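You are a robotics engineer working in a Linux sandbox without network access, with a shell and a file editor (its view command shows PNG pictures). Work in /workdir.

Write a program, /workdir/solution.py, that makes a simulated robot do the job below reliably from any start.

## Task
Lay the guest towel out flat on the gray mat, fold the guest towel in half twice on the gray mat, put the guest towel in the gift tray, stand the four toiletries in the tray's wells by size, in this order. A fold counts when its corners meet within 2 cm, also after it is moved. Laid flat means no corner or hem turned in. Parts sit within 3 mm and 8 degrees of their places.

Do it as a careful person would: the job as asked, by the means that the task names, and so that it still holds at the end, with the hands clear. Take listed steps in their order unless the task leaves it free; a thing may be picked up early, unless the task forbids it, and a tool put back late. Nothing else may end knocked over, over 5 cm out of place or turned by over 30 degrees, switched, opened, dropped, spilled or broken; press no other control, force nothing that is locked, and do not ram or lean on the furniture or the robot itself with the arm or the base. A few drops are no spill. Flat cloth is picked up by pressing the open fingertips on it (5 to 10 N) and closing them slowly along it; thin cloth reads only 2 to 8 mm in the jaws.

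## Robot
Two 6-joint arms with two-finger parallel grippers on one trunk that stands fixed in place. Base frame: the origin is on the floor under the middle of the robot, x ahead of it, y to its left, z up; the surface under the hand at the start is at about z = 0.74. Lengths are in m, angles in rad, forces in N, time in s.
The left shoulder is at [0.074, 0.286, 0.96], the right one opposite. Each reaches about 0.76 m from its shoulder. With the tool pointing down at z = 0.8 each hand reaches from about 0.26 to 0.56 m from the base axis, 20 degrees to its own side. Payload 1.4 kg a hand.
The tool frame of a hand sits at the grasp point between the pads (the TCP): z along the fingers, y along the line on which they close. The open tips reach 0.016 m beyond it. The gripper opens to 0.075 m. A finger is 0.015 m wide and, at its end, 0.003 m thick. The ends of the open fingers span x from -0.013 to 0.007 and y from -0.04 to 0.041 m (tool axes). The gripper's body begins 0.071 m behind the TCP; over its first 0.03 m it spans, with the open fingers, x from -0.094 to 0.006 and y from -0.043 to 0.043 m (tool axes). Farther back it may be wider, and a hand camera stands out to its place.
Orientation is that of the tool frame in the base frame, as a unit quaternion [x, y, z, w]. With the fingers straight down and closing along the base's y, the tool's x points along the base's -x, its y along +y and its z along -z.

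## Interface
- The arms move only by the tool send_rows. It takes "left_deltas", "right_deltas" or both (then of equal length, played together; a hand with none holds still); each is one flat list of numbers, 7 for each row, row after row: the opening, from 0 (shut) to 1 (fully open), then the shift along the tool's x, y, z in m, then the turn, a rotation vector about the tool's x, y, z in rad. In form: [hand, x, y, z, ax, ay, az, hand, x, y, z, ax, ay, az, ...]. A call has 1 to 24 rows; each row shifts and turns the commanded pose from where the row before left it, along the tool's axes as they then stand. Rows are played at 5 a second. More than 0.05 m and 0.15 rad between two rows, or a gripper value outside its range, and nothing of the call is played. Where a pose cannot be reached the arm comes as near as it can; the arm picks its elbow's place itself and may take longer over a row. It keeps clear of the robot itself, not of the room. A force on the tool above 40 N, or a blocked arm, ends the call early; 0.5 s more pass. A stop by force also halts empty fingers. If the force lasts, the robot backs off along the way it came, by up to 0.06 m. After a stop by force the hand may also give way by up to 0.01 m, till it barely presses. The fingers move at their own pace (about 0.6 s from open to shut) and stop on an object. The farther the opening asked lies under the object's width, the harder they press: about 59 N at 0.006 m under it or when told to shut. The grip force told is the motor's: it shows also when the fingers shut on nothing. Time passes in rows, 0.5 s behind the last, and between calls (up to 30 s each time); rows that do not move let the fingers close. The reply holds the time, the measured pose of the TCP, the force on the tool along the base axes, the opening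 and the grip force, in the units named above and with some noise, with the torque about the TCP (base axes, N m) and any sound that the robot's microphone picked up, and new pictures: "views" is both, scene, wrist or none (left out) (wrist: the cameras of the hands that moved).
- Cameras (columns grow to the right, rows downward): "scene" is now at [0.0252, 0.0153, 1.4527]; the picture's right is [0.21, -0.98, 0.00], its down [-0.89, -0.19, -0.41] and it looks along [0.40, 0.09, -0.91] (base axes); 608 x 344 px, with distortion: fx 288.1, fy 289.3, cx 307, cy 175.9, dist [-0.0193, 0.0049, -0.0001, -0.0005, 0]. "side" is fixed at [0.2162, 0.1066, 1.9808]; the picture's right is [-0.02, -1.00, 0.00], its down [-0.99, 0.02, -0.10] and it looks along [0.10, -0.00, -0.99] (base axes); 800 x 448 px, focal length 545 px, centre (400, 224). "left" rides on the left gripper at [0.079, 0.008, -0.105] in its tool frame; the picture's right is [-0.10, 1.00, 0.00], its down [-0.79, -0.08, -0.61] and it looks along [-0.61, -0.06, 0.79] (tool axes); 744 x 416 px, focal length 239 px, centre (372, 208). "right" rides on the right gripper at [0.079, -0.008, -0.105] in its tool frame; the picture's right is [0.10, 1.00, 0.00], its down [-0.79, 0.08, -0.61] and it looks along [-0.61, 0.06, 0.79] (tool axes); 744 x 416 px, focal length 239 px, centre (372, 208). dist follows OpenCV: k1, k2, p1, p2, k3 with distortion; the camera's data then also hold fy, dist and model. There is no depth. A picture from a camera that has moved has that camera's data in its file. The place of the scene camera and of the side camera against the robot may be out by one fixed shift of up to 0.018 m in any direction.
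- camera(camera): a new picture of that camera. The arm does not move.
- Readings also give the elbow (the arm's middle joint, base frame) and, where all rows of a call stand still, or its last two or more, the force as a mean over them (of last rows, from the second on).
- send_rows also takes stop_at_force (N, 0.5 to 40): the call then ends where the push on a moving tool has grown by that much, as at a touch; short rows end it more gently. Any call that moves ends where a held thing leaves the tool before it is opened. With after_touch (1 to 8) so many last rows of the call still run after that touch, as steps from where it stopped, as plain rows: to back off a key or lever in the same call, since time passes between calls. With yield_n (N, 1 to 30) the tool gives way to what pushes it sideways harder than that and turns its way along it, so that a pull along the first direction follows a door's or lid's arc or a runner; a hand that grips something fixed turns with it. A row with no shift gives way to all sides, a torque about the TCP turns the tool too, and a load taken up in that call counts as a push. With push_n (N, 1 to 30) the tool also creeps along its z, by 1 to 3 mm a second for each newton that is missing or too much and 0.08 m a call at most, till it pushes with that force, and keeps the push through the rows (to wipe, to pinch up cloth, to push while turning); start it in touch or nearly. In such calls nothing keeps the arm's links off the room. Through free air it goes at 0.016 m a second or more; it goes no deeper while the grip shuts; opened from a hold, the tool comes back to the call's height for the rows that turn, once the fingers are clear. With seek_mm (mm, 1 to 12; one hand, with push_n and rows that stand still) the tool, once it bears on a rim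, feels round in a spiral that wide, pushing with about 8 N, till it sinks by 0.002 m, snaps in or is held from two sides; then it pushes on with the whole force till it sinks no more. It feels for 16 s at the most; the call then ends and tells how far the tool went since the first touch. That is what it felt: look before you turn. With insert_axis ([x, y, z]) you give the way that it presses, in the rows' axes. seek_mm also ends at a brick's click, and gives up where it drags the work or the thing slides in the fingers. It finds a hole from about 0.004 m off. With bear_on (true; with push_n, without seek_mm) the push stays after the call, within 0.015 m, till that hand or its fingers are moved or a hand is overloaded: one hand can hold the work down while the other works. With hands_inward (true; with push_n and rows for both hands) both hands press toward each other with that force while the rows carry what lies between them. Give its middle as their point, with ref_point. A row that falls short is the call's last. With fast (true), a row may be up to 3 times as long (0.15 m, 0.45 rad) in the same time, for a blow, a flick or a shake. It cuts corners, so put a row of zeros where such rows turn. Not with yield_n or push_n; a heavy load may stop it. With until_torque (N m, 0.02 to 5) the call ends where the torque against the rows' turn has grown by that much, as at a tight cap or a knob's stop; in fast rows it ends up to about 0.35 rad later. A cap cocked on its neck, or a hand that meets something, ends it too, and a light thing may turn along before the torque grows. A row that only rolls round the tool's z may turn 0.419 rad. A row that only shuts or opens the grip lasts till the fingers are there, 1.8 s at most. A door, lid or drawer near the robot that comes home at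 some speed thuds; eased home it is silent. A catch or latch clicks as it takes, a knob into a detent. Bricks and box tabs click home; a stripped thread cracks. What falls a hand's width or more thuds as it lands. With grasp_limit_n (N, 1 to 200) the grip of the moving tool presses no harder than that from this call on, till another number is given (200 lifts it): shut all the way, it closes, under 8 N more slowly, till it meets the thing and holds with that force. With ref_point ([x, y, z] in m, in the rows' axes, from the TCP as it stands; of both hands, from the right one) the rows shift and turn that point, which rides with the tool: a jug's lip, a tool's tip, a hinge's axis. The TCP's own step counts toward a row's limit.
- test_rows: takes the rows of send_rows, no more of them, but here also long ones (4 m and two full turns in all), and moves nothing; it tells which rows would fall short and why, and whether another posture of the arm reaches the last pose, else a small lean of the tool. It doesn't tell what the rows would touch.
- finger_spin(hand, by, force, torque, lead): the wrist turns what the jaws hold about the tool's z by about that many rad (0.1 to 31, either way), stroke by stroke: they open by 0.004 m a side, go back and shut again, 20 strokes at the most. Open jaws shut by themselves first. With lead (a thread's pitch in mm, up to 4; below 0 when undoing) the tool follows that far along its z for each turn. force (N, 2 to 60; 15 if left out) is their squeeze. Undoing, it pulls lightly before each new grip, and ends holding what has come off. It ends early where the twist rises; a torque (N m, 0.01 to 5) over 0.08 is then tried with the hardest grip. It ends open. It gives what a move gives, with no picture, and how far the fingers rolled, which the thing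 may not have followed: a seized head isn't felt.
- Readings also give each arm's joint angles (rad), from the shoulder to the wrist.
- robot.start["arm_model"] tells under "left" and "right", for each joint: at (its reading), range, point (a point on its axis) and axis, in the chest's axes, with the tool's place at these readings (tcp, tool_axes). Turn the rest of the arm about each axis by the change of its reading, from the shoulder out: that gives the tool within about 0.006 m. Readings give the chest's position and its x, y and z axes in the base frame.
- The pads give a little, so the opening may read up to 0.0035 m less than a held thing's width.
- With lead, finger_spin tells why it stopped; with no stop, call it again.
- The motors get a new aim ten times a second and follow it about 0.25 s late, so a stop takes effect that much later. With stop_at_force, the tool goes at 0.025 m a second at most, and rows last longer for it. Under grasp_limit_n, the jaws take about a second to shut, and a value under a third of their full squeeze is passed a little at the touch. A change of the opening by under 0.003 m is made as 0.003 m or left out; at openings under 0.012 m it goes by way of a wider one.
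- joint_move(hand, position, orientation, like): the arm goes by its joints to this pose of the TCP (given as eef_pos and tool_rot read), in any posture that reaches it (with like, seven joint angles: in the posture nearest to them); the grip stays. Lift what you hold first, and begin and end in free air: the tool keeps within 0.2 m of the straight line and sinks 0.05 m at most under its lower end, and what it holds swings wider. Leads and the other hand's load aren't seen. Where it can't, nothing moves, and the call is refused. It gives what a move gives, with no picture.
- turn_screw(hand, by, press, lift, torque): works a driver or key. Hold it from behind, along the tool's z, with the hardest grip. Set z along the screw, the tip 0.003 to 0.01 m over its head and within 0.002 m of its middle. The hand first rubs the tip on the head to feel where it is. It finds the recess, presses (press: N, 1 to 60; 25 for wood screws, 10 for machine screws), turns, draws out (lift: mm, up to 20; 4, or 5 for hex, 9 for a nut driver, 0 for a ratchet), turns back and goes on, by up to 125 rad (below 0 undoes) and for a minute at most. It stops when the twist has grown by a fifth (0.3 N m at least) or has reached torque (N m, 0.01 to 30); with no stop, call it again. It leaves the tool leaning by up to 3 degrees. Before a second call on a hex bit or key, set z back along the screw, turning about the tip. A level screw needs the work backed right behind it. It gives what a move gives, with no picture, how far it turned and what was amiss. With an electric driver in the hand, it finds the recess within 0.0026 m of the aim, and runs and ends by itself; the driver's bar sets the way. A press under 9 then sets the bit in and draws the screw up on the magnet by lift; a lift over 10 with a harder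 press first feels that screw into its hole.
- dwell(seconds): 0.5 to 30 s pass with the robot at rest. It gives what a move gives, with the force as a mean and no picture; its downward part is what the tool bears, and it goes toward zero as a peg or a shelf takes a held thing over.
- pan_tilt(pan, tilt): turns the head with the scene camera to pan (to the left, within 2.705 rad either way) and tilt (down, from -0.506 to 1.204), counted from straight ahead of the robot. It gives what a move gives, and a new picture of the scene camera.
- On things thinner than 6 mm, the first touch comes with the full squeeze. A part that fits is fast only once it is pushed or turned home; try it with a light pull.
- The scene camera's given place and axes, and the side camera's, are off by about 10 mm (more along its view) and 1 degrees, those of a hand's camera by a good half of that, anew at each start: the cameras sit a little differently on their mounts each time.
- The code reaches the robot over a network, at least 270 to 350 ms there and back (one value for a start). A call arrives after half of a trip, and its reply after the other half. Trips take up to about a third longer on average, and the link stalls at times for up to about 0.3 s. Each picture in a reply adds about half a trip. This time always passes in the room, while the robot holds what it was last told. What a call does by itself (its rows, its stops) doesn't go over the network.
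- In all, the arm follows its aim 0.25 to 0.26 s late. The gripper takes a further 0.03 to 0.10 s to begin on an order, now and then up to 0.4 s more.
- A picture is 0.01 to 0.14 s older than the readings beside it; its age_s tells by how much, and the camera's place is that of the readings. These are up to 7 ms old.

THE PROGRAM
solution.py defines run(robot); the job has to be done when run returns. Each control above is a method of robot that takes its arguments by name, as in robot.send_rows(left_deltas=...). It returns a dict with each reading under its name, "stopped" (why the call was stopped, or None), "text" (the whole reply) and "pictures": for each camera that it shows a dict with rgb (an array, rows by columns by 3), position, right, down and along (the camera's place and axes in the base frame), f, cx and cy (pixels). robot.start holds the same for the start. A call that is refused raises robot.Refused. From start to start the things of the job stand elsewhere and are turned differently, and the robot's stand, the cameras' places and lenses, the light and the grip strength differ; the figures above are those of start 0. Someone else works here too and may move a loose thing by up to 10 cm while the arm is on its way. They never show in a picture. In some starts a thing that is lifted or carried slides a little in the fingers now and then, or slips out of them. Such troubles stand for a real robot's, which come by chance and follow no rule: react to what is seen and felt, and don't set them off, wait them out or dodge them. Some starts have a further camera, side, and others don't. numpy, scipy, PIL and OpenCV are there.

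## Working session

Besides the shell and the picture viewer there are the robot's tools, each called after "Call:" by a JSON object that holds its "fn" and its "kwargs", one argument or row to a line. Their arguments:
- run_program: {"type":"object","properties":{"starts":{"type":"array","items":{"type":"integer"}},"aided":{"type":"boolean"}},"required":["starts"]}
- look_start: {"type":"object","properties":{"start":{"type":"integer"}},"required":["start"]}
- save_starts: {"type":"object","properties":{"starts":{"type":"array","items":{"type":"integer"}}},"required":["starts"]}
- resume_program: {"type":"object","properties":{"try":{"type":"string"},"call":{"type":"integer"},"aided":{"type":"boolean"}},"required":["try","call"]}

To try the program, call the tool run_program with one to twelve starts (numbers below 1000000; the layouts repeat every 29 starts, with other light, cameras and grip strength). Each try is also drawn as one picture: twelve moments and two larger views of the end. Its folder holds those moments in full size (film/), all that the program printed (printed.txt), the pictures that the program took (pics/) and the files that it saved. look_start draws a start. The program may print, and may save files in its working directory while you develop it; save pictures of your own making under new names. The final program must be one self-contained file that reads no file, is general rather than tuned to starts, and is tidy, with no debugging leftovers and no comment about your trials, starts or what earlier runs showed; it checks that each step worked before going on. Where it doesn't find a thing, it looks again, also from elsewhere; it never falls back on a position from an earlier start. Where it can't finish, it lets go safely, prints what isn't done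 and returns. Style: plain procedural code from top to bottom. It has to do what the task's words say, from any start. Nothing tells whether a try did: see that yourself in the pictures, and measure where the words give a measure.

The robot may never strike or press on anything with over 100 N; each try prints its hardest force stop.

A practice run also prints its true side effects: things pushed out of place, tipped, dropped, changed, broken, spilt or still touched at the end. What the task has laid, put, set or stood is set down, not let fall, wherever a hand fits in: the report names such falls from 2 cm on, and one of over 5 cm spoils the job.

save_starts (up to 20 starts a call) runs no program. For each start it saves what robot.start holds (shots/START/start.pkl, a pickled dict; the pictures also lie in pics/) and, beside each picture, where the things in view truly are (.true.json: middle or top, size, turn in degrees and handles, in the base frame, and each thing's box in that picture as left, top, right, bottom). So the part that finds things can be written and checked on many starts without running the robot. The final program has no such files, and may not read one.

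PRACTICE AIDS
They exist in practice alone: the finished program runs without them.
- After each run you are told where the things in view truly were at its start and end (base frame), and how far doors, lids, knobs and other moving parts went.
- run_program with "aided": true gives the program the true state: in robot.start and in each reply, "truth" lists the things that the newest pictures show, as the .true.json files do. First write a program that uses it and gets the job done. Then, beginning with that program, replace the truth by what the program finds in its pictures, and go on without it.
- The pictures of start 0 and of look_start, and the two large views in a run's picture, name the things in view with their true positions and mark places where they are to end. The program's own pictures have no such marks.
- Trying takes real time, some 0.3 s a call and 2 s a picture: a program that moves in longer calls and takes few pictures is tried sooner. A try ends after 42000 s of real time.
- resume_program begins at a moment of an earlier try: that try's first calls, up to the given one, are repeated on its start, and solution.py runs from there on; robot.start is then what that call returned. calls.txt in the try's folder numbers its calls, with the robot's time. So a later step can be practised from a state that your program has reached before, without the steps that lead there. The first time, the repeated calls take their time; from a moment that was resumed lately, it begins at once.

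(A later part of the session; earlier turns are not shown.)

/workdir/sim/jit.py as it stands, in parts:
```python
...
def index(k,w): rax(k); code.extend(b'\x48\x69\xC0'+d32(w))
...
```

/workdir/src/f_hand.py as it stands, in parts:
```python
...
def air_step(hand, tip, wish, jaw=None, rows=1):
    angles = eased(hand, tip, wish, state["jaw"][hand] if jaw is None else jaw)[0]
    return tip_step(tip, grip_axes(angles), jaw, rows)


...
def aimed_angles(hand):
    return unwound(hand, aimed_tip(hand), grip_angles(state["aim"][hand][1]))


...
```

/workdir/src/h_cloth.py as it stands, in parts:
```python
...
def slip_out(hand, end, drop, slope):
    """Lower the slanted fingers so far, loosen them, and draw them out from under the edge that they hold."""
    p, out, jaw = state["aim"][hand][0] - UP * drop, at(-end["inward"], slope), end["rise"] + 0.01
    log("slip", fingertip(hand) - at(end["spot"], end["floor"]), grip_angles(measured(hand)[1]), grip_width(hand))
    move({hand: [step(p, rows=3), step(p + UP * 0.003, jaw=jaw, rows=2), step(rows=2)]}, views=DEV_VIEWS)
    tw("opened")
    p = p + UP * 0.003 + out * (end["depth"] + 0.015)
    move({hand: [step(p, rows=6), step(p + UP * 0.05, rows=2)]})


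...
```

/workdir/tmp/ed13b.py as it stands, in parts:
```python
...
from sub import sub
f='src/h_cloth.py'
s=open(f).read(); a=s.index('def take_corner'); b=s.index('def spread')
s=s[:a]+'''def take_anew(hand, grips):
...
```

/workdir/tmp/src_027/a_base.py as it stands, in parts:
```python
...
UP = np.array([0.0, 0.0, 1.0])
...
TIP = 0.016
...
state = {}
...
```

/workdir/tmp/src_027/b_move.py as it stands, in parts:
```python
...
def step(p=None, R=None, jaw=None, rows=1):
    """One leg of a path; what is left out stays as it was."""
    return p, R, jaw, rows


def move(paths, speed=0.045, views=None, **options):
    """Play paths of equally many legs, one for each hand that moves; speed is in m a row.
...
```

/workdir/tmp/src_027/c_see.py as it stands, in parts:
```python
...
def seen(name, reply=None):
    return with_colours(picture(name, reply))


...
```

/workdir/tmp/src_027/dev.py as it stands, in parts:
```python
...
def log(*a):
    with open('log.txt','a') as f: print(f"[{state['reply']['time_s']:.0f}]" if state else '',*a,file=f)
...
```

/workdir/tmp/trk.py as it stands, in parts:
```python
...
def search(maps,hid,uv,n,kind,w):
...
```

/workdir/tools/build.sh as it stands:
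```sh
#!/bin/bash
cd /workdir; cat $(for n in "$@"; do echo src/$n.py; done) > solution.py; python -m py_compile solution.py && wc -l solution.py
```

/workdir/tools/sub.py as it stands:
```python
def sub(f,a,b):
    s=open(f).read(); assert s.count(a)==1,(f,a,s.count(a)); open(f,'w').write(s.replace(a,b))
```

```bash
cd /workdir; python - <<'E'
import sys; sys.path.insert(0,'tools')
from sub import sub
sub('src/h_cloth.py','''    move({hand: [step(p, rows=6), step(p + UP * 0.05, rows=2)]})
''','''    move({hand: [step(p, rows=6), air_step(hand, p + state["aim"][hand][1][:, 2] * TIP + UP * 0.05, aimed_angles(hand) * [1, 0.5, 1])]})
''')
E
tools/build.sh a_base b_move c_see d_survey e_tray f_hand g_towel h_cloth i_fold j_things k_wells l_main dev x14; PAT='MISS' timeout 500 python tools/fake.py 1743 1840; rm -rf tmp/src_028; cp -r src tmp/src_028
```

```text
2277 solution.py
1743 ok sim 219 calls 84 real 7
1840 ok sim 206 calls 79 real 6
```

Call:
{"fn": "run_program", "kwargs": {
  "starts": [1743,1791,1819,1840,1866,1886,1926,1968,2000,2016,2048,2061],
  "aided": true
}}

```text
start 1743: the program ran to its end; ended at 392 s after 153 calls; force stops 1, the hardest at 40 N; side effects: none; picture: runs/028_start1743/film.png
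truly, at the start (base frame, m): guest towel middle [0.443, 0.432, 0.761], its own corners [[0.403, 0.538, 0.743], [0.375, 0.381, 0.743], [0.344, 0.329, 0.743], [0.457, 0.526, 0.787]], 31% lying open; gray mat top [0.421, 0.24, 0.74], turned -90.0 degrees; gift tray top [0.452, -0.006, 0.755], turned -87.0 degrees; gift tray middle [0.454, -0.042, 0.762], turned -87.0 degrees; hand cream pot middle [0.285, -0.033, 0.774], turned -87.0 degrees; rose oil vial middle [0.292, -0.159, 0.785], turned -87.0 degrees; bath salts tube middle [0.281, 0.047, 0.779], turned -87.0 degrees; balm stick middle [0.298, -0.115, 0.783], turned 85.0 degrees; black prep board middle [0.414, -0.044, 0.745], turned -87.0 degrees
truly, at the end (base frame, m): guest towel middle [0.455, -0.005, 0.769], its own corners [[0.386, -0.067, 0.776], [0.363, -0.069, 0.763], [0.359, -0.054, 0.762], [0.374, -0.068, 0.758]], 26% lying open; gray mat top [0.421, 0.24, 0.74], turned -90.0 degrees; gift tray middle [0.469, -0.062, 0.762], turned -90.0 degrees; hand cream pot middle [0.279, -0.031, 0.774], turned -80.0 degrees; rose oil vial middle [0.292, -0.159, 0.785], turned -87.0 degrees; bath salts tube middle [0.281, 0.047, 0.779], turned -87.0 degrees; balm stick middle [0.298, -0.115, 0.783], turned 85.0 degrees; black prep board middle [0.414, -0.044, 0.745], turned -87.0 degrees

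start 1791: the program ran to its end; ended at 356 s after 144 calls; force stops 0; side effects: none; picture: runs/028_start1791/film.png
truly, at the start (base frame, m): guest towel middle [0.443, 0.332, 0.761], its own corners [[0.403, 0.438, 0.743], [0.375, 0.281, 0.743], [0.344, 0.229, 0.743], [0.457, 0.426, 0.787]], 31% lying open; gray mat top [0.421, 0.14, 0.74], turned -90.0 degrees; gift tray top [0.531, -0.049, 0.755], turned -90.0 degrees; gift tray middle [0.531, -0.085, 0.762], turned -90.0 degrees; hand cream pot middle [0.29, -0.138, 0.774], turned -89.0 degrees; rose oil vial middle [0.292, -0.264, 0.785], turned -89.0 degrees; bath salts tube middle [0.292, -0.035, 0.779], turned 78.0 degrees; balm stick middle [0.291, -0.206, 0.783], turned -89.0 degrees; black prep board middle [0.418, -0.154, 0.745], turned -89.0 degrees
truly, at the end (base frame, m): guest towel middle [0.469, -0.147, 0.771], its own corners [[0.441, -0.32, 0.754], [0.453, -0.319, 0.743], [0.419, -0.092, 0.758], [0.464, -0.109, 0.758]], 42% lying open; gray mat top [0.421, 0.14, 0.74], turned -90.0 degrees; gift tray top [0.531, -0.049, 0.755], turned -90.0 degrees; gift tray middle [0.531, -0.085, 0.762], turned -90.0 degrees; hand cream pot middle [0.29, -0.138, 0.774], turned -89.0 degrees; rose oil vial middle [0.292, -0.264, 0.785], turned -89.0 degrees; bath salts tube middle [0.292, -0.035, 0.779], turned 78.0 degrees; balm stick middle [0.291, -0.206, 0.783], turned -89.0 degrees; black prep board middle [0.418, -0.154, 0.745], turned -89.0 degrees

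start 1819: the program ran to its end; ended at 345 s after 134 calls; force stops 0; side effects: none; picture: runs/028_start1819/film.png
truly, at the start (base frame, m): guest towel middle [0.493, 0.432, 0.761], its own corners [[0.453, 0.538, 0.743], [0.425, 0.381, 0.743], [0.394, 0.329, 0.743], [0.507, 0.526, 0.787]], 31% lying open; gray mat top [0.471, 0.24, 0.74], turned -90.0 degrees; gift tray top [0.525, 0.072, 0.755], turned -103.0 degrees; gift tray middle [0.517, 0.037, 0.762], turned -103.0 degrees; hand cream pot middle [0.408, -0.212, 0.77], turned 109.0 degrees; rose oil vial middle [0.333, -0.168, 0.785], turned -90.0 degrees; bath salts tube middle [0.333, 0.038, 0.779], turned -90.0 degrees; balm stick middle [0.333, -0.11, 0.783], turned -90.0 degrees; black prep board middle [0.461, -0.06, 0.745], turned -90.0 degrees
truly, at the end (base frame, m): guest towel middle [0.453, 0.106, 0.774], its own corners [[0.499, 0.087, 0.787], [0.501, 0.092, 0.792], [0.347, 0.142, 0.743], [0.346, 0.055, 0.758]], 28% lying open; gray mat top [0.471, 0.24, 0.74], turned -90.0 degrees; gift tray top [0.526, 0.071, 0.755], turned -103.0 degrees; gift tray middle [0.517, 0.036, 0.762], turned -103.0 degrees; hand cream pot middle [0.408, -0.212, 0.77], turned 109.0 degrees; rose oil vial middle [0.333, -0.168, 0.785], turned -90.0 degrees; bath salts tube middle [0.333, 0.038, 0.779], turned -90.0 degrees; balm stick middle [0.333, -0.11, 0.783], turned -90.0 degrees; black prep board middle [0.461, -0.06, 0.745], turned -90.0 degrees

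start 1840: the program ran to its end; ended at 296 s after 122 calls; force stops 1, the hardest at 45 N; side effects: none; picture: runs/028_start1840/film.png
truly, at the start (base frame, m): guest towel middle [0.393, 0.432, 0.761], its own corners [[0.353, 0.538, 0.743], [0.325, 0.381, 0.743], [0.294, 0.329, 0.743], [0.407, 0.526, 0.787]], 31% lying open; gray mat top [0.371, 0.24, 0.74], turned -90.0 degrees; gift tray top [0.401, -0.024, 0.755], turned -90.0 degrees; gift tray middle [0.401, -0.06, 0.762], turned -90.0 degrees; hand cream pot middle [0.233, -0.042, 0.774], turned -90.0 degrees; rose oil vial middle [0.241, -0.23, 0.754], turned -1.0 degrees; bath salts tube middle [0.233, 0.038, 0.779], turned -90.0 degrees; balm stick middle [0.243, -0.102, 0.783], turned 125.0 degrees; black prep board middle [0.361, -0.06, 0.745], turned -90.0 degrees
truly, at the end (base frame, m): guest towel middle [0.375, 0.308, 0.744], its own corners [[0.503, 0.495, 0.743], [0.246, 0.484, 0.743], [0.247, 0.133, 0.766], [0.483, 0.12, 0.743]], 95% lying open; gray mat top [0.371, 0.24, 0.74], turned -90.0 degrees; gift tray top [0.401, -0.024, 0.755], turned -90.0 degrees; gift tray middle [0.401, -0.06, 0.762], turned -90.0 degrees; hand cream pot middle [0.233, -0.042, 0.774], turned -90.0 degrees; rose oil vial middle [0.241, -0.23, 0.754], turned -1.0 degrees; bath salts tube middle [0.233, 0.038, 0.779], turned -90.0 degrees; balm stick middle [0.243, -0.102, 0.783], turned 125.0 degrees

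start 1866: the program ran to its end; ended at 334 s after 132 calls; force stops 0; side effects: none; picture: runs/028_start1866/film.png
truly, at the start (base frame, m): guest towel middle [0.393, 0.432, 0.761], its own corners [[0.353, 0.538, 0.743], [0.325, 0.381, 0.743], [0.294, 0.329, 0.743], [0.407, 0.526, 0.787]], 31% lying open; gray mat top [0.371, 0.24, 0.74], turned -90.0 degrees; gift tray top [0.505, 0.069, 0.755], turned 178.0 degrees; gift tray middle [0.469, 0.071, 0.762], turned 178.0 degrees; hand cream pot middle [0.255, 0.001, 0.774], turned -89.0 degrees; rose oil vial middle [0.258, -0.125, 0.785], turned -89.0 degrees; bath salts tube middle [0.358, -0.121, 0.779], turned 92.0 degrees; balm stick middle [0.284, 0.064, 0.783], turned 167.0 degrees; black prep board middle [0.383, -0.014, 0.745], turned -89.0 degrees
truly, at the end (base frame, m): guest towel middle [0.274, 0.572, 0.754], its own corners [[0.165, 0.68, 0.746], [0.173, 0.666, 0.753], [0.376, 0.57, 0.749], [0.378, 0.601, 0.749]], 32% lying open; gray mat top [0.371, 0.24, 0.74], turned -90.0 degrees; gift tray top [0.505, 0.069, 0.755], turned 178.0 degrees; gift tray middle [0.469, 0.071, 0.762], turned 178.0 degrees; hand cream pot middle [0.255, 0.001, 0.774], turned -89.0 degrees; rose oil vial middle [0.258, -0.125, 0.785], turned -89.0 degrees; bath salts tube middle [0.358, -0.121, 0.779], turned 92.0 degrees; balm stick middle [0.284, 0.064, 0.783], turned 167.0 degrees

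start 1886: the program ran to its end; ended at 356 s after 139 calls; force stops 0; side effects: gift salts is still touched; picture: runs/028_start1886/film.png
truly, at the start (base frame, m): guest towel middle [0.393, 0.382, 0.761], its own corners [[0.353, 0.488, 0.743], [0.325, 0.331, 0.743], [0.294, 0.279, 0.743], [0.407, 0.476, 0.787]], 31% lying open; gray mat top [0.371, 0.19, 0.74], turned -90.0 degrees; gift tray top [0.401, 0.048, 0.755], turned -90.0 degrees; gift tray middle [0.401, 0.012, 0.762], turned -90.0 degrees; hand cream pot middle [0.331, -0.257, 0.771], turned 178.0 degrees; rose oil vial middle [0.25, -0.209, 0.785], turned -108.0 degrees; bath salts tube middle [0.233, -0.012, 0.779], turned -90.0 degrees; balm stick middle [0.233, -0.16, 0.783], turned -90.0 degrees; black prep board middle [0.361, -0.11, 0.745], turned -90.0 degrees
truly, at the end (base frame, m): guest towel middle [0.36, 0.035, 0.774], its own corners [[0.261, -0.023, 0.79], [0.262, -0.033, 0.777], [0.266, -0.017, 0.768], [0.329, -0.021, 0.758]], 27% lying open; gray mat top [0.371, 0.19, 0.74], turned -90.0 degrees; gift tray top [0.401, 0.048, 0.755], turned -90.0 degrees; gift tray middle [0.401, 0.012, 0.762], turned -90.0 degrees; hand cream pot middle [0.331, -0.257, 0.771], turned 178.0 degrees; rose oil vial middle [0.25, -0.209, 0.785], turned -108.0 degrees; bath salts tube middle [0.233, -0.012, 0.779], turned -89.0 degrees; balm stick middle [0.233, -0.16, 0.783], turned -90.0 degrees; black prep board middle [0.361, -0.11, 0.745], turned -90.0 degrees

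start 1926: the program ran to its end; ended at 313 s after 120 calls; force stops 0; side effects: none; picture: runs/028_start1926/film.png
truly, at the start (base frame, m): guest towel middle [0.343, 0.382, 0.761], its own corners [[0.303, 0.488, 0.743], [0.275, 0.331, 0.743], [0.244, 0.279, 0.743], [0.357, 0.476, 0.787]], 31% lying open; gray mat top [0.321, 0.19, 0.74], turned -90.0 degrees; gift tray top [0.396, 0.039, 0.755], turned -83.0 degrees; gift tray middle [0.401, 0.004, 0.762], turned -83.0 degrees; hand cream pot middle [0.21, -0.057, 0.774], turned -90.0 degrees; rose oil vial middle [0.211, -0.183, 0.785], turned -90.0 degrees; bath salts tube middle [0.21, 0.023, 0.779], turned -90.0 degrees; balm stick middle [0.29, -0.203, 0.783], turned -176.0 degrees; black prep board middle [0.339, -0.074, 0.745], turned -90.0 degrees
truly, at the end (base frame, m): guest towel middle [0.393, 0.034, 0.769], its own corners [[0.318, -0.028, 0.791], [0.3, -0.028, 0.768], [0.301, -0.018, 0.766], [0.331, -0.017, 0.758]], 28% lying open; gray mat top [0.321, 0.19, 0.74], turned -90.0 degrees; gift tray top [0.396, 0.039, 0.755], turned -83.0 degrees; gift tray middle [0.401, 0.003, 0.762], turned -83.0 degrees; hand cream pot middle [0.21, -0.057, 0.774], turned -90.0 degrees; rose oil vial middle [0.211, -0.183, 0.785], turned -90.0 degrees; bath salts tube middle [0.21, 0.023, 0.779], turned -90.0 degrees; balm stick middle [0.29, -0.203, 0.783], turned -176.0 degrees; black prep board middle [0.338, -0.074, 0.745], turned -90.0 degrees

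start 1968: the program ran to its end; ended at 391 s after 151 calls; force stops 0; side effects: none; picture: runs/028_start1968/film.png
truly, at the start (base frame, m): guest towel middle [0.393, 0.432, 0.761], its own corners [[0.353, 0.538, 0.743], [0.325, 0.382, 0.743], [0.294, 0.329, 0.743], [0.407, 0.526, 0.787]], 31% lying open; gray mat top [0.371, 0.24, 0.74], turned -90.0 degrees; gift tray top [0.487, 0.047, 0.755], turned -155.0 degrees; gift tray middle [0.454, 0.032, 0.762], turned -155.0 degrees; hand cream pot middle [0.233, -0.042, 0.774], turned -90.0 degrees; rose oil vial middle [0.335, -0.23, 0.755], turned 2.0 degrees; bath salts tube middle [0.233, 0.038, 0.779], turned -90.0 degrees; balm stick middle [0.289, -0.234, 0.751], turned -1.0 degrees; black prep board middle [0.361, -0.06, 0.745], turned -90.0 degrees
truly, at the end (base frame, m): guest towel middle [0.484, 0.069, 0.771], its own corners [[0.517, 0.128, 0.758], [0.517, 0.138, 0.761], [0.508, 0.195, 0.782], [0.51, 0.187, 0.795]], 30% lying open; gray mat top [0.371, 0.24, 0.74], turned -90.0 degrees; gift tray top [0.487, 0.046, 0.755], turned -156.0 degrees; gift tray middle [0.454, 0.031, 0.762], turned -156.0 degrees; hand cream pot middle [0.233, -0.042, 0.774], turned -90.0 degrees; rose oil vial middle [0.335, -0.23, 0.755], turned 2.0 degrees; bath salts tube middle [0.233, 0.038, 0.779], turned -90.0 degrees; balm stick middle [0.289, -0.234, 0.751], turned -1.0 degrees; black prep board middle [0.361, -0.06, 0.745], turned -90.0 degrees

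start 2000: the program ran to its end; ended at 328 s after 131 calls; force stops 0; side effects: none; picture: runs/028_start2000/film.png
truly, at the start (base frame, m): guest towel middle [0.393, 0.432, 0.761], its own corners [[0.353, 0.538, 0.743], [0.325, 0.382, 0.743], [0.294, 0.329, 0.743], [0.407, 0.526, 0.787]], 31% lying open; gray mat top [0.371, 0.24, 0.74], turned -90.0 degrees; gift tray top [0.486, 0.023, 0.755], turned 168.0 degrees; gift tray middle [0.451, 0.03, 0.762], turned 168.0 degrees; hand cream pot middle [0.315, -0.154, 0.774], turned 160.0 degrees; rose oil vial middle [0.384, -0.167, 0.785], turned 0.0 degrees; bath salts tube middle [0.248, 0.047, 0.779], turned -146.0 degrees; balm stick middle [0.246, -0.167, 0.783], turned -176.0 degrees; black prep board middle [0.369, -0.043, 0.745], turned -92.0 degrees
truly, at the end (base frame, m): guest towel middle [0.442, 0.472, 0.755], its own corners [[0.396, 0.601, 0.743], [0.401, 0.582, 0.754], [0.383, 0.552, 0.763], [0.573, 0.433, 0.743]], 33% lying open; gray mat top [0.371, 0.24, 0.74], turned -90.0 degrees; gift tray top [0.486, 0.023, 0.755], turned 168.0 degrees; gift tray middle [0.451, 0.03, 0.762], turned 168.0 degrees; hand cream pot middle [0.315, -0.154, 0.774], turned 160.0 degrees; rose oil vial middle [0.384, -0.167, 0.785], turned 0.0 degrees; bath salts tube middle [0.248, 0.047, 0.779], turned -146.0 degrees; balm stick middle [0.246, -0.167, 0.783], turned -176.0 degrees; black prep board middle [0.369, -0.043, 0.745], turned -92.0 degrees

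start 2016: the program ran to its end; ended at 406 s after 154 calls; force stops 0; side effects: none; picture: runs/028_start2016/film.png
truly, at the start (base frame, m): guest towel middle [0.493, 0.532, 0.761], its own corners [[0.453, 0.638, 0.743], [0.425, 0.482, 0.743], [0.394, 0.429, 0.743], [0.507, 0.626, 0.787]], 31% lying open; gray mat top [0.471, 0.34, 0.74], turned -90.0 degrees; gift tray top [0.501, 0.076, 0.755], turned -90.0 degrees; gift tray middle [0.501, 0.04, 0.762], turned -90.0 degrees; hand cream pot middle [0.333, 0.058, 0.774], turned -90.0 degrees; rose oil vial middle [0.333, -0.068, 0.785], turned -90.0 degrees; bath salts tube middle [0.333, 0.138, 0.779], turned -90.0 degrees; balm stick middle [0.335, -0.02, 0.783], turned 11.0 degrees; black prep board middle [0.461, 0.04, 0.745], turned -90.0 degrees
truly, at the end (base frame, m): guest towel middle [0.399, 0.384, 0.753], its own corners [[0.433, 0.349, 0.765], [0.434, 0.326, 0.755], [0.434, 0.242, 0.749], [0.416, 0.241, 0.743]], 33% lying open; gray mat top [0.471, 0.34, 0.74], turned -90.0 degrees; gift tray top [0.501, 0.076, 0.755], turned -90.0 degrees; gift tray middle [0.501, 0.04, 0.762], turned -90.0 degrees; hand cream pot middle [0.333, 0.058, 0.774], turned -90.0 degrees; rose oil vial middle [0.333, -0.068, 0.785], turned -90.0 degrees; bath salts tube middle [0.333, 0.138, 0.779], turned -90.0 degrees; balm stick middle [0.335, -0.02, 0.783], turned 11.0 degrees; black prep board middle [0.461, 0.04, 0.745], turned -90.0 degrees

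start 2048: the program ran to its end; ended at 326 s after 131 calls; force stops 0; side effects: none; picture: runs/028_start2048/film.png
truly, at the start (base frame, m): guest towel middle [0.493, 0.432, 0.761], its own corners [[0.453, 0.538, 0.743], [0.425, 0.381, 0.743], [0.394, 0.329, 0.743], [0.507, 0.526, 0.787]], 31% lying open; gray mat top [0.471, 0.24, 0.74], turned -90.0 degrees; gift tray top [0.541, 0.047, 0.755], turned -173.0 degrees; gift tray middle [0.506, 0.043, 0.762], turned -173.0 degrees; hand cream pot middle [0.324, -0.04, 0.774], turned -90.0 degrees; rose oil vial middle [0.324, -0.166, 0.785], turned -90.0 degrees; bath salts tube middle [0.324, 0.04, 0.779], turned -90.0 degrees; balm stick middle [0.324, -0.108, 0.783], turned -90.0 degrees; black prep board middle [0.452, -0.057, 0.745], turned -90.0 degrees
truly, at the end (base frame, m): guest towel middle [0.552, 0.027, 0.769], its own corners [[0.613, -0.053, 0.784], [0.619, -0.055, 0.777], [0.613, -0.062, 0.779], [0.63, -0.042, 0.758]], 27% lying open; gray mat top [0.471, 0.24, 0.74], turned -90.0 degrees; gift tray top [0.541, 0.047, 0.755], turned -173.0 degrees; gift tray middle [0.506, 0.042, 0.762], turned -173.0 degrees; hand cream pot middle [0.324, -0.04, 0.774], turned -90.0 degrees; rose oil vial middle [0.324, -0.166, 0.785], turned -90.0 degrees; bath salts tube middle [0.324, 0.04, 0.779], turned -90.0 degrees; balm stick middle [0.324, -0.108, 0.783], turned -90.0 degrees; black prep board middle [0.452, -0.057, 0.745], turned -90.0 degrees

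start 2061: the program ran to its end; ended at 419 s after 173 calls; force stops 0; side effects: none; picture: runs/028_start2061/film.png
truly, at the start (base frame, m): guest towel middle [0.443, 0.432, 0.761], its own corners [[0.403, 0.538, 0.743], [0.375, 0.381, 0.743], [0.344, 0.329, 0.743], [0.457, 0.526, 0.787]], 31% lying open; gray mat top [0.421, 0.24, 0.74], turned -90.0 degrees; gift tray top [0.454, 0.001, 0.755], turned -93.0 degrees; gift tray middle [0.453, -0.035, 0.762], turned -93.0 degrees; hand cream pot middle [0.286, -0.009, 0.774], turned -93.0 degrees; rose oil vial middle [0.271, -0.156, 0.785], turned -179.0 degrees; bath salts tube middle [0.29, 0.071, 0.779], turned -93.0 degrees; balm stick middle [0.275, -0.064, 0.783], turned -49.0 degrees; black prep board middle [0.413, -0.033, 0.745], turned -93.0 degrees
truly, at the end (base frame, m): guest towel middle [0.447, 0.009, 0.767], its own corners [[0.503, -0.055, 0.787], [0.521, -0.058, 0.771], [0.539, -0.062, 0.763], [0.531, -0.063, 0.758]], 28% lying open; gray mat top [0.421, 0.24, 0.74], turned -90.0 degrees; gift tray top [0.454, 0.001, 0.755], turned -93.0 degrees; gift tray middle [0.453, -0.035, 0.762], turned -93.0 degrees; hand cream pot middle [0.286, -0.009, 0.774], turned -93.0 degrees; rose oil vial middle [0.271, -0.156, 0.785], turned -179.0 degrees; bath salts tube middle [0.29, 0.071, 0.779], turned -93.0 degrees; balm stick middle [0.275, -0.064, 0.783], turned -49.0 degrees; black prep board middle [0.413, -0.033, 0.745], turned -93.0 degrees
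```

```bash
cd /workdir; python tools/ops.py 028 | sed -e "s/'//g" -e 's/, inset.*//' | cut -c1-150
```

```text
start1743 {way: -1, draw: 0.0, cant2: 1.0, pre: {left: -0.0, right: 0.0}, squeeze: 200, from2: 0.03, cant3: 0
    228 fold1 stays(+0.1 -0.6) moves(+0.4 +0.4) top 2.2 w3.8 w4.4
    262 held2      al -0.0 -1.9 -3.7  ac -0.5 +0.1 +0.8  z [0.  0.7 5.2 3.3] gap 1.8 span 3.9 top 5.4 w4.4
    270 fold2      al +0.1 -0.2 -1.5  ac -0.6 +0.9 +0.1  z [0.  0.6 0.4 2.3] gap 1.4 span 1.8 top 3.7 cant0.70
    293 after slide al -0.1 -0.2 -1.6  ac -0.6 +0.9 +0.0  z [0.  0.6 0.4 2.3] gap 1.4 span 1.6 top 3.7
    338 after tray al +0.9 +0.4 -2.2  ac -0.7 +0.9 +0.2  z [0.  0.6 0.4 2.4] gap 2.6 span 3.2 top 5.6 w8.6
    385 after tray al +1.5 +1.1 -1.2  ac -1.4 +0.1 -0.1  z [0.  0.4 0.5 1.8] gap 2.3 span 3.0 top 5.7 w9.2
start1791 {way: -1, draw: 0.08, cant2: 1.0, pre: {left: -0.0, right: 0.0}, squeeze: 200, from2: 0.03, cant3: 0.75
    209 fold1 stays(+0.2 -0.1) moves(+0.4 +0.8) top 2.3 w4.4 w5.2
    235 held2      al +0.1 -2.7 -3.9  ac -0.1 +0.0 +0.1  z [0.  0.6 4.8 2.9] gap 1.2 span 4.0 top 5.0 w4.4
    243 fold2      al +0.1 +0.1 -1.6  ac -0.1 +0.6 -0.6  z [0.  0.6 1.  1.8] gap 1.7 span 2.0 top 4.1 cant0.50
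    265 after slide al +0.1 +0.1 -1.4  ac -0.0 +0.6 -0.6  z [0.  0.6 1.  1.9] gap 1.4 span 1.9 top 4.0
    307 after tray al +2.2 +2.0 +1.9  ac -1.4 -0.1 -1.8  z [0.  0.  0.4 1.6] gap 0.1 span 2.7 top 5.5 w8.9 cant0.75
    350 after tray al +4.8 -6.9 -5.8  ac +0.1 +19.9 +20.4  z [1.5 1.5 0.  1.1] gap -1.1 span 23.0 top 5.1 w12.9 cant0.76
start1819 {way: -1, draw: 0.08, cant2: 1.0, pre: {left: -0.005, right: 0.0}, squeeze: 200, from2: 0.03, cant3: 0.75
    230 fold1 stays(-0.0 +0.4) moves(+0.7 +0.3) top 2.4 w4.9 w3.5
    263 held2      al -0.5 -3.8 -5.2  ac +0.5 +1.8 +0.7  z [0.  1.1 4.3 3.9] gap 1.3 span 5.2 top 6.4 w3.8
    271 fold2      al -0.4 -1.8 -3.5  ac +0.3 +1.9 +1.0  z [0.  1.  1.  1.8] gap 1.7 span 3.6 top 4.4 cant0.80
    294 after slide al +0.1 -2.0 -3.5  ac +0.6 +2.0 +1.3  z [0.  0.6 1.  1.8] gap 1.6 span 3.8 top 4.3
    338 after tray al +2.7 -13.5 -13.5  ac -8.3 -8.4 -7.9  z [1.5 0.  4.9 4.4] gap -0.0 span 16.2 top 6.6 w11.5 cant0.65
start1840 {way: 1, draw: 0.08, cant2: 1.0, pre: {left: 0.006, right: 0.008}, squeeze: 200, from2: 0.03, cant3: 0
start1866 {way: -1, draw: 0.0, cant2: 1.0, pre: {left: -0.0, right: 0.0}, squeeze: 12, from2: 0.03, cant3: 0.75
    223 fold1 stays(+0.0 -0.3) moves(+1.2 -0.6) top 2.5 w4.3 w3.8
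    247 held2      al -0.2 -3.0 -4.8  ac -0.3 -0.2 -0.3  z [0.  0.6 4.4 2.9] gap 1.8 span 4.8 top 4.7 w5.4
    256 fold2      al -0.2 -1.3 -3.4  ac -0.3 -0.0 +0.5  z [0.  0.6 1.1 1.7] gap 2.1 span 3.4 top 3.8 cant0.75
    279 after slide al -0.2 -1.4 -3.5  ac -0.3 +0.1 +0.5  z [0.  0.6 1.1 1.7] gap 2.1 span 3.6 top 3.8
    327 after tray al +3.1 -2.4 -3.6  ac +0.4 -21.4 -22.4  z [0.3 0.3 0.7 0. ] gap 1.2 span 23.8 top 4.5 w20.5 cant0.14
start1886 {way: -1, draw: 0.08, cant2: 1.0, pre: {left: -0.0, right: 0.0}, squeeze: 12, from2: 0.03, cant3: 0.75
    188 fold1 stays(+0.5 -0.5) moves(+0.7 +0.6) top 2.4 w5.4 w3.2
    223 held2      al +0.1 -2.5 -3.7  ac -0.5 +1.5 -0.2  z [0.  1.1 4.3 3.3] gap 1.2 span 3.8 top 5.0 w6.8
    231 fold2      al +0.3 -1.1 -2.2  ac -0.4 +1.5 +0.3  z [0.  0.5 0.8 1.8] gap 1.1 span 2.6 top 4.2 cant0.75
    253 after slide al +0.3 -1.2 -2.3  ac -0.5 +1.5 +0.3  z [0.  0.5 0.7 1.8] gap 1.2 span 2.8 top 4.0
    297 after tray al +1.3 +0.5 +0.3  ac -0.4 +1.3 +0.3  z [0.  0.6 0.6 1.9] gap 0.2 span 1.8 top 6.0 w16.0 cant0.61
    348 after tray al +6.2 +6.8 +6.8  ac -0.9 +0.7 -0.3  z [0.  1.  1.9 3.2] gap -0.0 span 6.8 top 5.8 w15.6 cant0.61
start1926 {way: -1, draw: 0.08, cant2: 1.0, pre: {left: -0.005, right: 0.0}, squeeze: 12, from2: 0.03, cant3: 0
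    195 fold1 stays(+0.1 -0.4) moves(+0.4 -0.1) top 2.3 w4.9 w4.0
    229 held2      al -0.0 -2.1 -4.2  ac -0.4 +1.5 +1.2  z [0.  1.6 4.9 3.8] gap 2.1 span 4.5 top 6.9 w5.9
    238 fold2      al +0.1 +0.0 -2.5  ac -0.2 +1.3 +0.6  z [0.  1.  1.  2.5] gap 2.5 span 2.7 top 4.4 cant0.60
    261 after slide al +0.1 +0.1 -2.3  ac -0.1 +1.4 +0.7  z [0.  0.9 0.9 2.4] gap 2.4 span 2.5 top 4.3
    306 after tray al +3.0 +3.1 +1.3  ac +0.1 +1.1 +1.1  z [0.  0.8 1.  3.3] gap 1.8 span 3.3 top 6.0 w19.1
start1968 {way: 1, draw: 0.08, cant2: 1.0, pre: {left: 0.006, right: 0.008}, squeeze: 12, from2: 0.03, cant3: 0.75
    232 fold1 stays(+0.2 -0.9) moves(+1.2 +0.7) top 2.3 w4.8 w3.8
    262 held2      al +0.2 -2.8 -3.9  ac -0.5 +1.0 -0.6  z [0.  1.3 4.3 2.7] gap 1.1 span 4.1 top 6.6 w6.3
    273 fold2      al +0.3 +0.6 -1.1  ac -0.3 +1.2 +0.7  z [0.  0.6 1.1 2.4] gap 1.7 span 1.7 top 4.4 cant0.16
    295 after slide al +0.4 +0.5 -1.2  ac -0.3 +1.2 +0.8  z [0.  0.6 1.2 2.4] gap 1.7 span 1.8 top 4.3
    339 after tray al +1.2 +2.0 +0.7  ac -0.2 +0.8 +1.5  z [0.  0.5 0.9 2.2] gap 1.3 span 2.2 top 5.1 w13.2 cant0.76
    383 after tray al +1.0 +6.7 +5.9  ac +0.3 +1.0 +1.0  z [0.  0.3 2.4 3.7] gap 0.8 span 6.8 top 5.4 w17.8 cant0.75
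start2000 {way: -1, draw: 0.0, cant2: 1.0, pre: {left: -0.0, right: 0.0}, squeeze: 12, from2: 0.02, cant3: 0.75
    218 fold1 stays(+0.2 -0.9) moves(+0.8 +0.8) top 2.1 w7.4 w3.6
    241 held2      al +0.1 -2.5 -3.5  ac -0.8 +0.2 -1.7  z [0.  0.8 4.3 3.5] gap 1.0 span 3.8 top 6.2 w7.8
    250 fold2      al +0.1 +0.1 -1.6  ac -0.8 -0.3 +0.1  z [0.  0.6 1.1 1.7] gap 1.7 span 1.9 top 4.1 cant0.75
    273 after slide al +0.1 +0.1 -1.5  ac -0.8 -0.3 +0.1  z [0.  0.6 1.1 1.7] gap 1.6 span 1.8 top 4.0
    320 after tray al +0.8 -2.7 -4.0  ac -22.4 -22.6 -24.1  z [0.  2.  1.1 0. ] gap 1.3 span 24.4 top 4.6 w20.3 cant0.21
start2016 {way: -1, draw: 0.08, cant2: 1.0, pre: {left: -0.0, right: 0.0}, squeeze: 12, from2: 0.02, cant3: 0
    355 fold1 stays(-0.5 +1.7) moves(+0.7 +1.1) top 2.2 w3.8 w3.8
    390 held2      al -0.5 -10.5 -12.2  ac +1.7 +0.1 -1.6  z [0.  0.6 4.4 4.2] gap 1.7 span 12.3 top 7.2 w3.8
    398 fold2      al -0.5 -8.7 -10.9  ac +1.7 -0.3 -1.0  z [0.  0.6 1.2 2.2] gap 2.2 span 10.9 top 5.5 cant0.90
start2048 {way: -1, draw: 0.08, cant2: 1.0, pre: {left: -0.005, right: 0.0}, squeeze: 12, from2: 0.02, cant3: 0.75
    208 fold1 stays(+0.3 +0.6) moves(+0.8 +0.7) top 2.5 w6.2 w3.4
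    240 held2      al +0.3 -2.5 -3.5  ac +0.5 +1.4 -0.5  z [0.  0.5 4.5 3.6] gap 1.0 span 3.9 top 5.8 w5.9
    249 fold2      al +0.3 -0.7 -1.9  ac +0.5 +1.2 +0.4  z [0.  0.5 1.  1.8] gap 1.2 span 2.2 top 4.6 cant0.76
    272 after slide al +0.3 -0.5 -1.9  ac +0.6 +1.2 +0.5  z [0.  0.5 1.  1.8] gap 1.3 span 2.2 top 4.6
    318 after tray al +1.9 +1.2 +1.0  ac -1.8 -1.2 -1.8  z [0.  2.1 1.9 2.6] gap 0.2 span 2.6 top 5.8 w16.2 cant0.27
start2061 {way: 1, draw: 0.08, cant2: 1.0, pre: {left: 0.006, right: 0.008}, squeeze: 12, from2: 0.02, cant3: 0.75
    298 fold1 stays(+0.3 -0.4) moves(+0.7 -0.7) top 2.8 w2.5 w5.5
    329 held2      al +0.3 -5.5 -6.2  ac -0.5 +1.3 +2.9  z [0.  0.6 4.2 2.7] gap 0.7 span 7.3 top 4.8 w7.8
    342 fold2      al +0.5 -2.2 -3.7  ac -0.4 +0.4 +0.6  z [0.  0.6 1.3 2.3] gap 1.5 span 4.3 top 3.6 cant0.30
    363 after slide al +0.5 -2.2 -3.7  ac -0.3 +0.5 +0.6  z [0.  0.6 1.2 1.9] gap 1.5 span 4.3 top 3.6
    411 after tray al +0.8 -1.0 -2.9  ac -0.2 -0.4 -0.5  z [0.  0.5 1.3 2.9] gap 1.8 span 3.7 top 5.2 w14.3 cant0.19
```

```bash
cd /workdir; cat > tools/f2b.py <<'E'
import sys,re,glob,numpy as np
np.set_printoptions(precision=1,suppress=True,sign='+')
A=lambda s:np.array([float(x) for x in s.split()])*100
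for d in sorted(glob.glob(f'/workdir/runs/{sys.argv[1]}_*')):
    t=open(d+'/log.txt').read()
    if 'fold2 TOWEL' not in t: continue
    way=-1 if "'way': -1" in t else 1
    t=t[t.index('fold1 TOWEL'):t.index('fold2 TOWEL')+400]; L=[l for l in t.split('\n') if not l.startswith('  #')]
    c=np.array(eval(re.search(r'(\[\[.*?\]\])',L[0])[1]))*100; y=np.argsort(c[:,1]); R=y[:2][np.argsort(c[y[:2],2])]; Lf=y[2:][np.argsort(c[y[2:],2])]; order=[Lf[0],Lf[1],R[1],R[0]][::way]; c0=c[order][0]
    S=np.array([[0,1],[way,0],[0,0]]); print(d[-9:],re.search("'draw': [\d.]+",open(d+'/log.txt').read())[0],'(along,across)'); seen=None
    for l in L[1:]:
        m=re.match(r'\[\d+\] (far left|edge) \[(.*?)\] (None|\[.*?\])',l)
        if m: seen=m[1][:4],(None if m[3]=='None' else np.append(A(m[3][1:-1]),0)),np.append(A(m[2]),0)
        m=re.match(r'\[(\d+)\] (hover|opened|fold2) TOWEL (\[\[.*?\]\]) open \S+ top (\S+)',l)
        if m:
            c=np.array(eval(m[3]))[order]*100
            print('   ',m[1],m[2][:5],'L1 moved',(c[0]-c0)@S,'L3',(c[2]-c[0])@S,'L4',(c[3]-c[0])@S,'top %.1f'%(float(m[4])*100-74.1),*((seen[0],'guess',(seen[2]-c[0])@S,'seen',None if seen[1] is None else (seen[1]-c[0])@S) if seen else ())); seen=None
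        m=re.match(r'\[\d+\] slip \[(.*?)\] \[(.*?)\]',l)
        if m: print('        slip',A(m[1]),A(m[2])/100)
E
python tools/f2b.py 028 2>/dev/null | cut -c1-150
```

```text
start1743 'draw': 0.0 (along,across)
    250 hover L1 moved [-0.8 +0.1] L3 [-6.3 -1.8] L4 [-7.2 -1. ] top 7.9 far  guess [+1.5 -0.7] seen [+0.8 -0.9]
    253 hover L1 moved [+2.3 -0.7] L3 [-4.7 -0.7] L4 [-6.6 +0. ] top 6.3 edge guess [-2.3 -0.1] seen [+0.5 +0. ]
    257 hover L1 moved [+4.5 -1.2] L3 [-4.6 -0.7] L4 [-6.5 -0.1] top 5.5 edge guess [-1.7 +0.5] seen [+0.7 +0.6]
    259 hover L1 moved [+5.4 -1.5] L3 [-2.8 +0.1] L4 [-4.6 +0.8] top 5.0 edge guess [-0.2 +0.9] seen [+0.7 +1. ]
    262 hover L1 moved [+5.4 -1.5] L3 [-1.9 +0. ] L4 [-3.7 +0.6] top 5.4 edge guess [+0.7 +1. ] seen [+0.7 +1. ]
        slip [-0.  -0.1 +2.8] [+0.  +0.7 +0. ]
    264 opene L1 moved [+5.4 -1.5] L3 [-1.4 -0.6] L4 [-4.2 +0.1] top 4.4
    270 fold2 L1 moved [+5.4 -1.5] L3 [+0.  +0.9] L4 [-1.5 +0.4] top 3.7
start1791 'draw': 0.08 (along,across)
    228 hover L1 moved [-2.5 -0.1] L3 [-12.7  -2.1] L4 [-13.6  -2.1] top 7.6 far  guess [-4.7 -1.1] seen [+0.5 -0.5]
    231 hover L1 moved [-1.2 -0.4] L3 [-4.1 -0.4] L4 [-5.3 -0.5] top 6.5 edge guess [-0.8 -0.2] seen [+0.5 -0.1]
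    235 hover L1 moved [-1.2 -0.4] L3 [-2.7 -0.3] L4 [-3.9 -0.4] top 5.0 edge guess [+0.5 -0.1] seen [+0.7 -0. ]
        slip [+0.2 +0.1 +2.7] [+0.1 +0.5 +0. ]
    237 opene L1 moved [-1.2 -0.4] L3 [-1.7 -0.5] L4 [-3.1 -0.5] top 4.4
    243 fold2 L1 moved [-1.2 -0.4] L3 [+0.1 +0.6] L4 [-1.6 -0.5] top 4.1
start1819 'draw': 0.08 (along,across)
    250 hover L1 moved [-1.5 +0.1] L3 [-14.1  +0.8] L4 [-15.1  -0.2] top 7.6 far  guess [-6.2 +1.2] seen [-0.4 +1.4]
    253 hover L1 moved [+0.2 -0.4] L3 [-5.3 +1.9] L4 [-6.7 +0.9] top 8.7 edge guess [-2.  +1.9] seen [+0.5 +1.7]
    258 hover L1 moved [+2.1 -0.9] L3 [-4.8 +1.8] L4 [-6.1 +0.9] top 6.7 edge guess [-1.4 +2.2] seen [+0.6 +2.1]
    260 hover L1 moved [+3.9 -1. ] L3 [-4.4 +2. ] L4 [-5.8 +1.1] top 6.5 edge guess [-1.2 +2.2] seen [+0.6 +2.1]
    263 hover L1 moved [+4.9 -1.2] L3 [-3.7 +2.1] L4 [-5.1 +1.1] top 6.4 edge guess [-0.4 +2.3] seen [+0.5 +2.2]
        slip [+0.1 +1.  +2.7] [-0.1 +0.8 +0.4]
    265 opene L1 moved [+4.9 -1.2] L3 [-2. +2.] L4 [-4.5 +1.3] top 4.4
    271 fold2 L1 moved [+5.  -1.2] L3 [-1.2 +2.3] L4 [-3.1 +1.9] top 4.4
start1866 'draw': 0.0 (along,across)
    241 hover L1 moved [-1.3 +0.5] L3 [-6.3 -1.1] L4 [-7.3 -1. ] top 8.0 far  guess [+1.8 -0.8] seen [+0.2 -0.3]
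    243 hover L1 moved [-1.  +0.5] L3 [-3.6 -0.1] L4 [-5.3 -0.1] top 6.8 edge guess [-0.1 -0.3] seen [+0.2 -0.3]
    247 hover L1 moved [-1.  +0.5] L3 [-3.  -0.1] L4 [-4.8 -0.1] top 4.7 edge guess [+0.2 -0.3] seen [+0.3 -0.3]
        slip [+0.2 +0.1 +2.8] [-0.  +0.8 +0.4]
    250 opene L1 moved [-1.  +0.5] L3 [-2.  -0.4] L4 [-3.7 +0.1] top 3.8
    256 fold2 L1 moved [-1.  +0.5] L3 [-1.3 +0. ] L4 [-3.4 +0.5] top 3.8
start1886 'draw': 0.08 (along,across)
    210 hover L1 moved [-2.7 -0.2] L3 [-12.4  +0. ] L4 [-13.   -1.7] top 8.2 far  guess [-4.7 -0.2] seen [+0.1 -0.2]
    214 hover L1 moved [-0.7 -0.7] L3 [-4.5 +0.9] L4 [-5.5 -0.8] top 6.0 edge guess [-1.9 +0.3] seen [-0.1 +0.3]
    218 hover L1 moved [+1.2 -1.1] L3 [-4.1 +1.3] L4 [-5.1 -0.3] top 5.3 edge guess [-2.  +0.8] seen [+0.1 +0.8]
    220 hover L1 moved [+2.8 -1.1] L3 [-4.1 +1.4] L4 [-5.1 -0.2] top 5.1 edge guess [-1.6 +0.8] seen [+0.  +0.8]
    223 hover L1 moved [+3.2 -1.3] L3 [-2.6 +1.4] L4 [-3.7 -0.3] top 5.0 edge guess [-0.4 +1. ] seen [+0. +1.]
        slip [-0.1 +0.3 +2.6] [+0.  +0.7 +0.1]
    225 opene L1 moved [+3.1 -1.2] L3 [-1.6 +1.3] L4 [-2.7 +0.2] top 4.4
    231 fold2 L1 moved [+3.1 -1.2] L3 [-0.8 +1.7] L4 [-2.1 +0.7] top 4.2
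start1926 'draw': 0.08 (along,across)
    219 hover L1 moved [-1.8 -0.2] L3 [-13.4  -0.8] L4 [-14.6  -0.9] top 8.3 far  guess [-6.2 +0.5] seen [-0.5 +0.5]
    222 hover L1 moved [+0.8 -1. ] L3 [-5.3 +0.9] L4 [-7.4 +0.4] top 7.8 edge guess [-3.1 +1.3] seen [-0.2 +1.5]
    226 hover L1 moved [+1.6 -1.3] L3 [-3.3 +1.3] L4 [-5.4 +0.9] top 6.7 edge guess [-1.  +1.8] seen [-0.1 +1.8]
    229 hover L1 moved [+1.6 -1.3] L3 [-2.2 +1.4] L4 [-4.3 +1. ] top 6.9 edge guess [-0.1 +1.8] seen [-0.1 +1.8]
        slip [+0.3 -0.1 +2.7] [+0.1 +0.6 +0. ]
    232 opene L1 moved [+1.6 -1.3] L3 [-1.3 +0.5] L4 [-4.9 +0.7] top 4.6
    238 fold2 L1 moved [+1.6 -1.3] L3 [+0.2 +1.3] L4 [-2.4 +0.9] top 4.4
start1968 'draw': 0.08 (along,across)
    250 hover L1 moved [-2.4 -0.5] L3 [-10.2  +0.7] L4 [-11.4  -0.8] top 7.4 far  guess [-3.5 +0. ] seen [+0.  -0.2]
    252 hover L1 moved [-2.2 -0.5] L3 [-4.  +0.8] L4 [-5.  -0.7] top 7.6 edge guess [-0.2 -0.2] seen [+0.4 -0.2]
    257 hover L1 moved [-1.1 -1. ] L3 [-3.5 +0.6] L4 [-4.5 -0.9] top 6.6 edge guess [-0.7 +0.3] seen [+0.1 +0.3]
    259 hover L1 moved [-0.4 -0.8] L3 [-3.5 +0.9] L4 [-4.5 -0.7] top 6.7 edge guess [-0.6 +0.1] seen [+0.2 +0.2]
    262 hover L1 moved [-0.4 -0.9] L3 [-2.9 +0.8] L4 [-3.9 -0.8] top 6.6 edge guess [+0.2 +0.2] seen [+0.4 +0.3]
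        slip [-0.1 -0.2 +2.6] [-0.  -0.2 +0. ]
    264 opene L1 moved [-0.4 -0.9] L3 [-2.3 +1.3] L4 [-3.9 -0.7] top 5.9
    273 fold2 L1 moved [+0.9 -1. ] L3 [+0.7 +1.1] L4 [-1.  +0.8] top 4.4
start2000 'draw': 0.0 (along,across)
    235 hover L1 moved [-1.1 +0.3] L3 [-6.  +0.5] L4 [-6.7 -1.4] top 7.9 far  guess [+2.  -0.4] seen [+0.4 -0.3]
    237 hover L1 moved [-1.1 +0.3] L3 [-2.9 +0.7] L4 [-3.9 -1.1] top 7.1 edge guess [+0.4 -0.3] seen [+0.4 -0.3]
    241 hover L1 moved [-1.3 +0.5] L3 [-2.5 +0.2] L4 [-3.5 -1.6] top 6.2 edge guess [+0.6 -0.5] seen [+0.5 -0.5]
        slip [+0.1 -0.1 +2.6] [-0.  +0.8 +0.2]
    244 opene L1 moved [-1.3 +0.5] L3 [-1.7 +0. ] L4 [-2.5 -1.3] top 6.1
    250 fold2 L1 moved [-1.2 +0.5] L3 [+0.1 -0.3] L4 [-1.6 +0.1] top 4.1
start2016 'draw': 0.08 (along,across)
    378 hover L1 moved [-0.2 +0. ] L3 [-14.9  +3.7] L4 [-15.7  +2.8] top 7.0 far  guess [-6.7 +4.3] seen [+0.  +2.5]
    380 hover L1 moved [-0.2 +0. ] L3 [-10.1  +3.1] L4 [-12.3  +2.3] top 7.0 edge guess [-6.7 +4.3] seen None
    384 hover L1 moved [-0.2 +0. ] L3 [-10.2  +3.2] L4 [-12.3  +2.3] top 6.5 edge guess [-6.7 +4.3] seen None
    387 hover L1 moved [-0.2 +0. ] L3 [-10.3  +2.7] L4 [-12.6  +1.5] top 7.0 edge guess [-6.7 +4.3] seen None
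    390 hover L1 moved [-0.2 +0. ] L3 [-10.1  +2.7] L4 [-12.2  +1.5] top 7.2 edge guess [-6.7 +4.3] seen None
        slip [-0.2 -0.  +2.7] [-0.2 +0.9 +0.7]
    392 opene L1 moved [-0.2 +0. ] L3 [-9.3 +1.4] L4 [-11.7  +1. ] top 5.5
    398 fold2 L1 moved [-0.2 +0. ] L3 [-8.5 +1.8] L4 [-10.8  +1.7] top 5.5
start2048 'draw': 0.08 (along,across)
    231 hover L1 moved [-1.6 -0.4] L3 [-13.5  -0.2] L4 [-13.8  -2.2] top 8.0 far  guess [-5.7 +0.6] seen [+0.  +0.7]
    234 hover L1 moved [-0.5 -0.7] L3 [-4. +1.] L4 [-4.8 -1. ] top 6.9 edge guess [-1.1 +1. ] seen [+0.4 +1.1]
    238 hover L1 moved [-0.3 -0.8] L3 [-2.9 +1.2] L4 [-3.7 -0.8] top 5.6 edge guess [+0.2 +1.2] seen [+0.5 +1.2]
    240 hover L1 moved [-0.3 -0.8] L3 [-2.6 +1.2] L4 [-3.4 -0.8] top 5.8 edge guess [+0.5 +1.2] seen [+0.4 +1.2]
        slip [-0.  +0.1 +2.8] [+0.1 +0.8 +0.3]
    243 opene L1 moved [-0.3 -0.8] L3 [-1.6 +1.2] L4 [-2.6 -0.6] top 5.8
    249 fold2 L1 moved [-0.3 -0.8] L3 [-0.6 +1.3] L4 [-1.9 +0.6] top 4.6
start2061 'draw': 0.08 (along,across)
    318 hover L1 moved [-3.5 +0.6] L3 [-11.6  -1.5] L4 [-12.3  +0.1] top 7.3 far  guess [-4.  -0.1] seen [+0.4 +0.4]
    320 hover L1 moved [-1.9 +0. ] L3 [-5.2 +0.1] L4 [-5.9 +1.7] top 6.4 edge guess [-1.2 +1. ] seen [+0.9 +1. ]
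    324 hover L1 moved [+1.2 -1.5] L3 [-5.1 +1.3] L4 [-5.7 +2.8] top 4.8 edge guess [-2.2 +2.5] seen [+0.5 +2.5]
    327 hover L1 moved [+3.9 -1.7] L3 [-5.4 +1.4] L4 [-6.  +2.9] top 5.0 edge guess [-2.2 +2.7] seen [+0.6 +2.6]
    329 hover L1 moved [+6.6 -1.9] L3 [-5.5 +1.5] L4 [-6.1 +3.1] top 4.8 edge guess [-2.1 +2.8] seen [+0.6 +2.8]
        slip [+0.1 -2.8 +2.7] [+0.  -0.3 -0. ]
    332 opene L1 moved [+6.4 -1.8] L3 [-4.9 +0.8] L4 [-6.2 +2.3] top 4.1
    342 fold2 L1 moved [+7.4 -3.3] L3 [-1.6 +1.5] L4 [-2.8 +2.5] top 3.6
```

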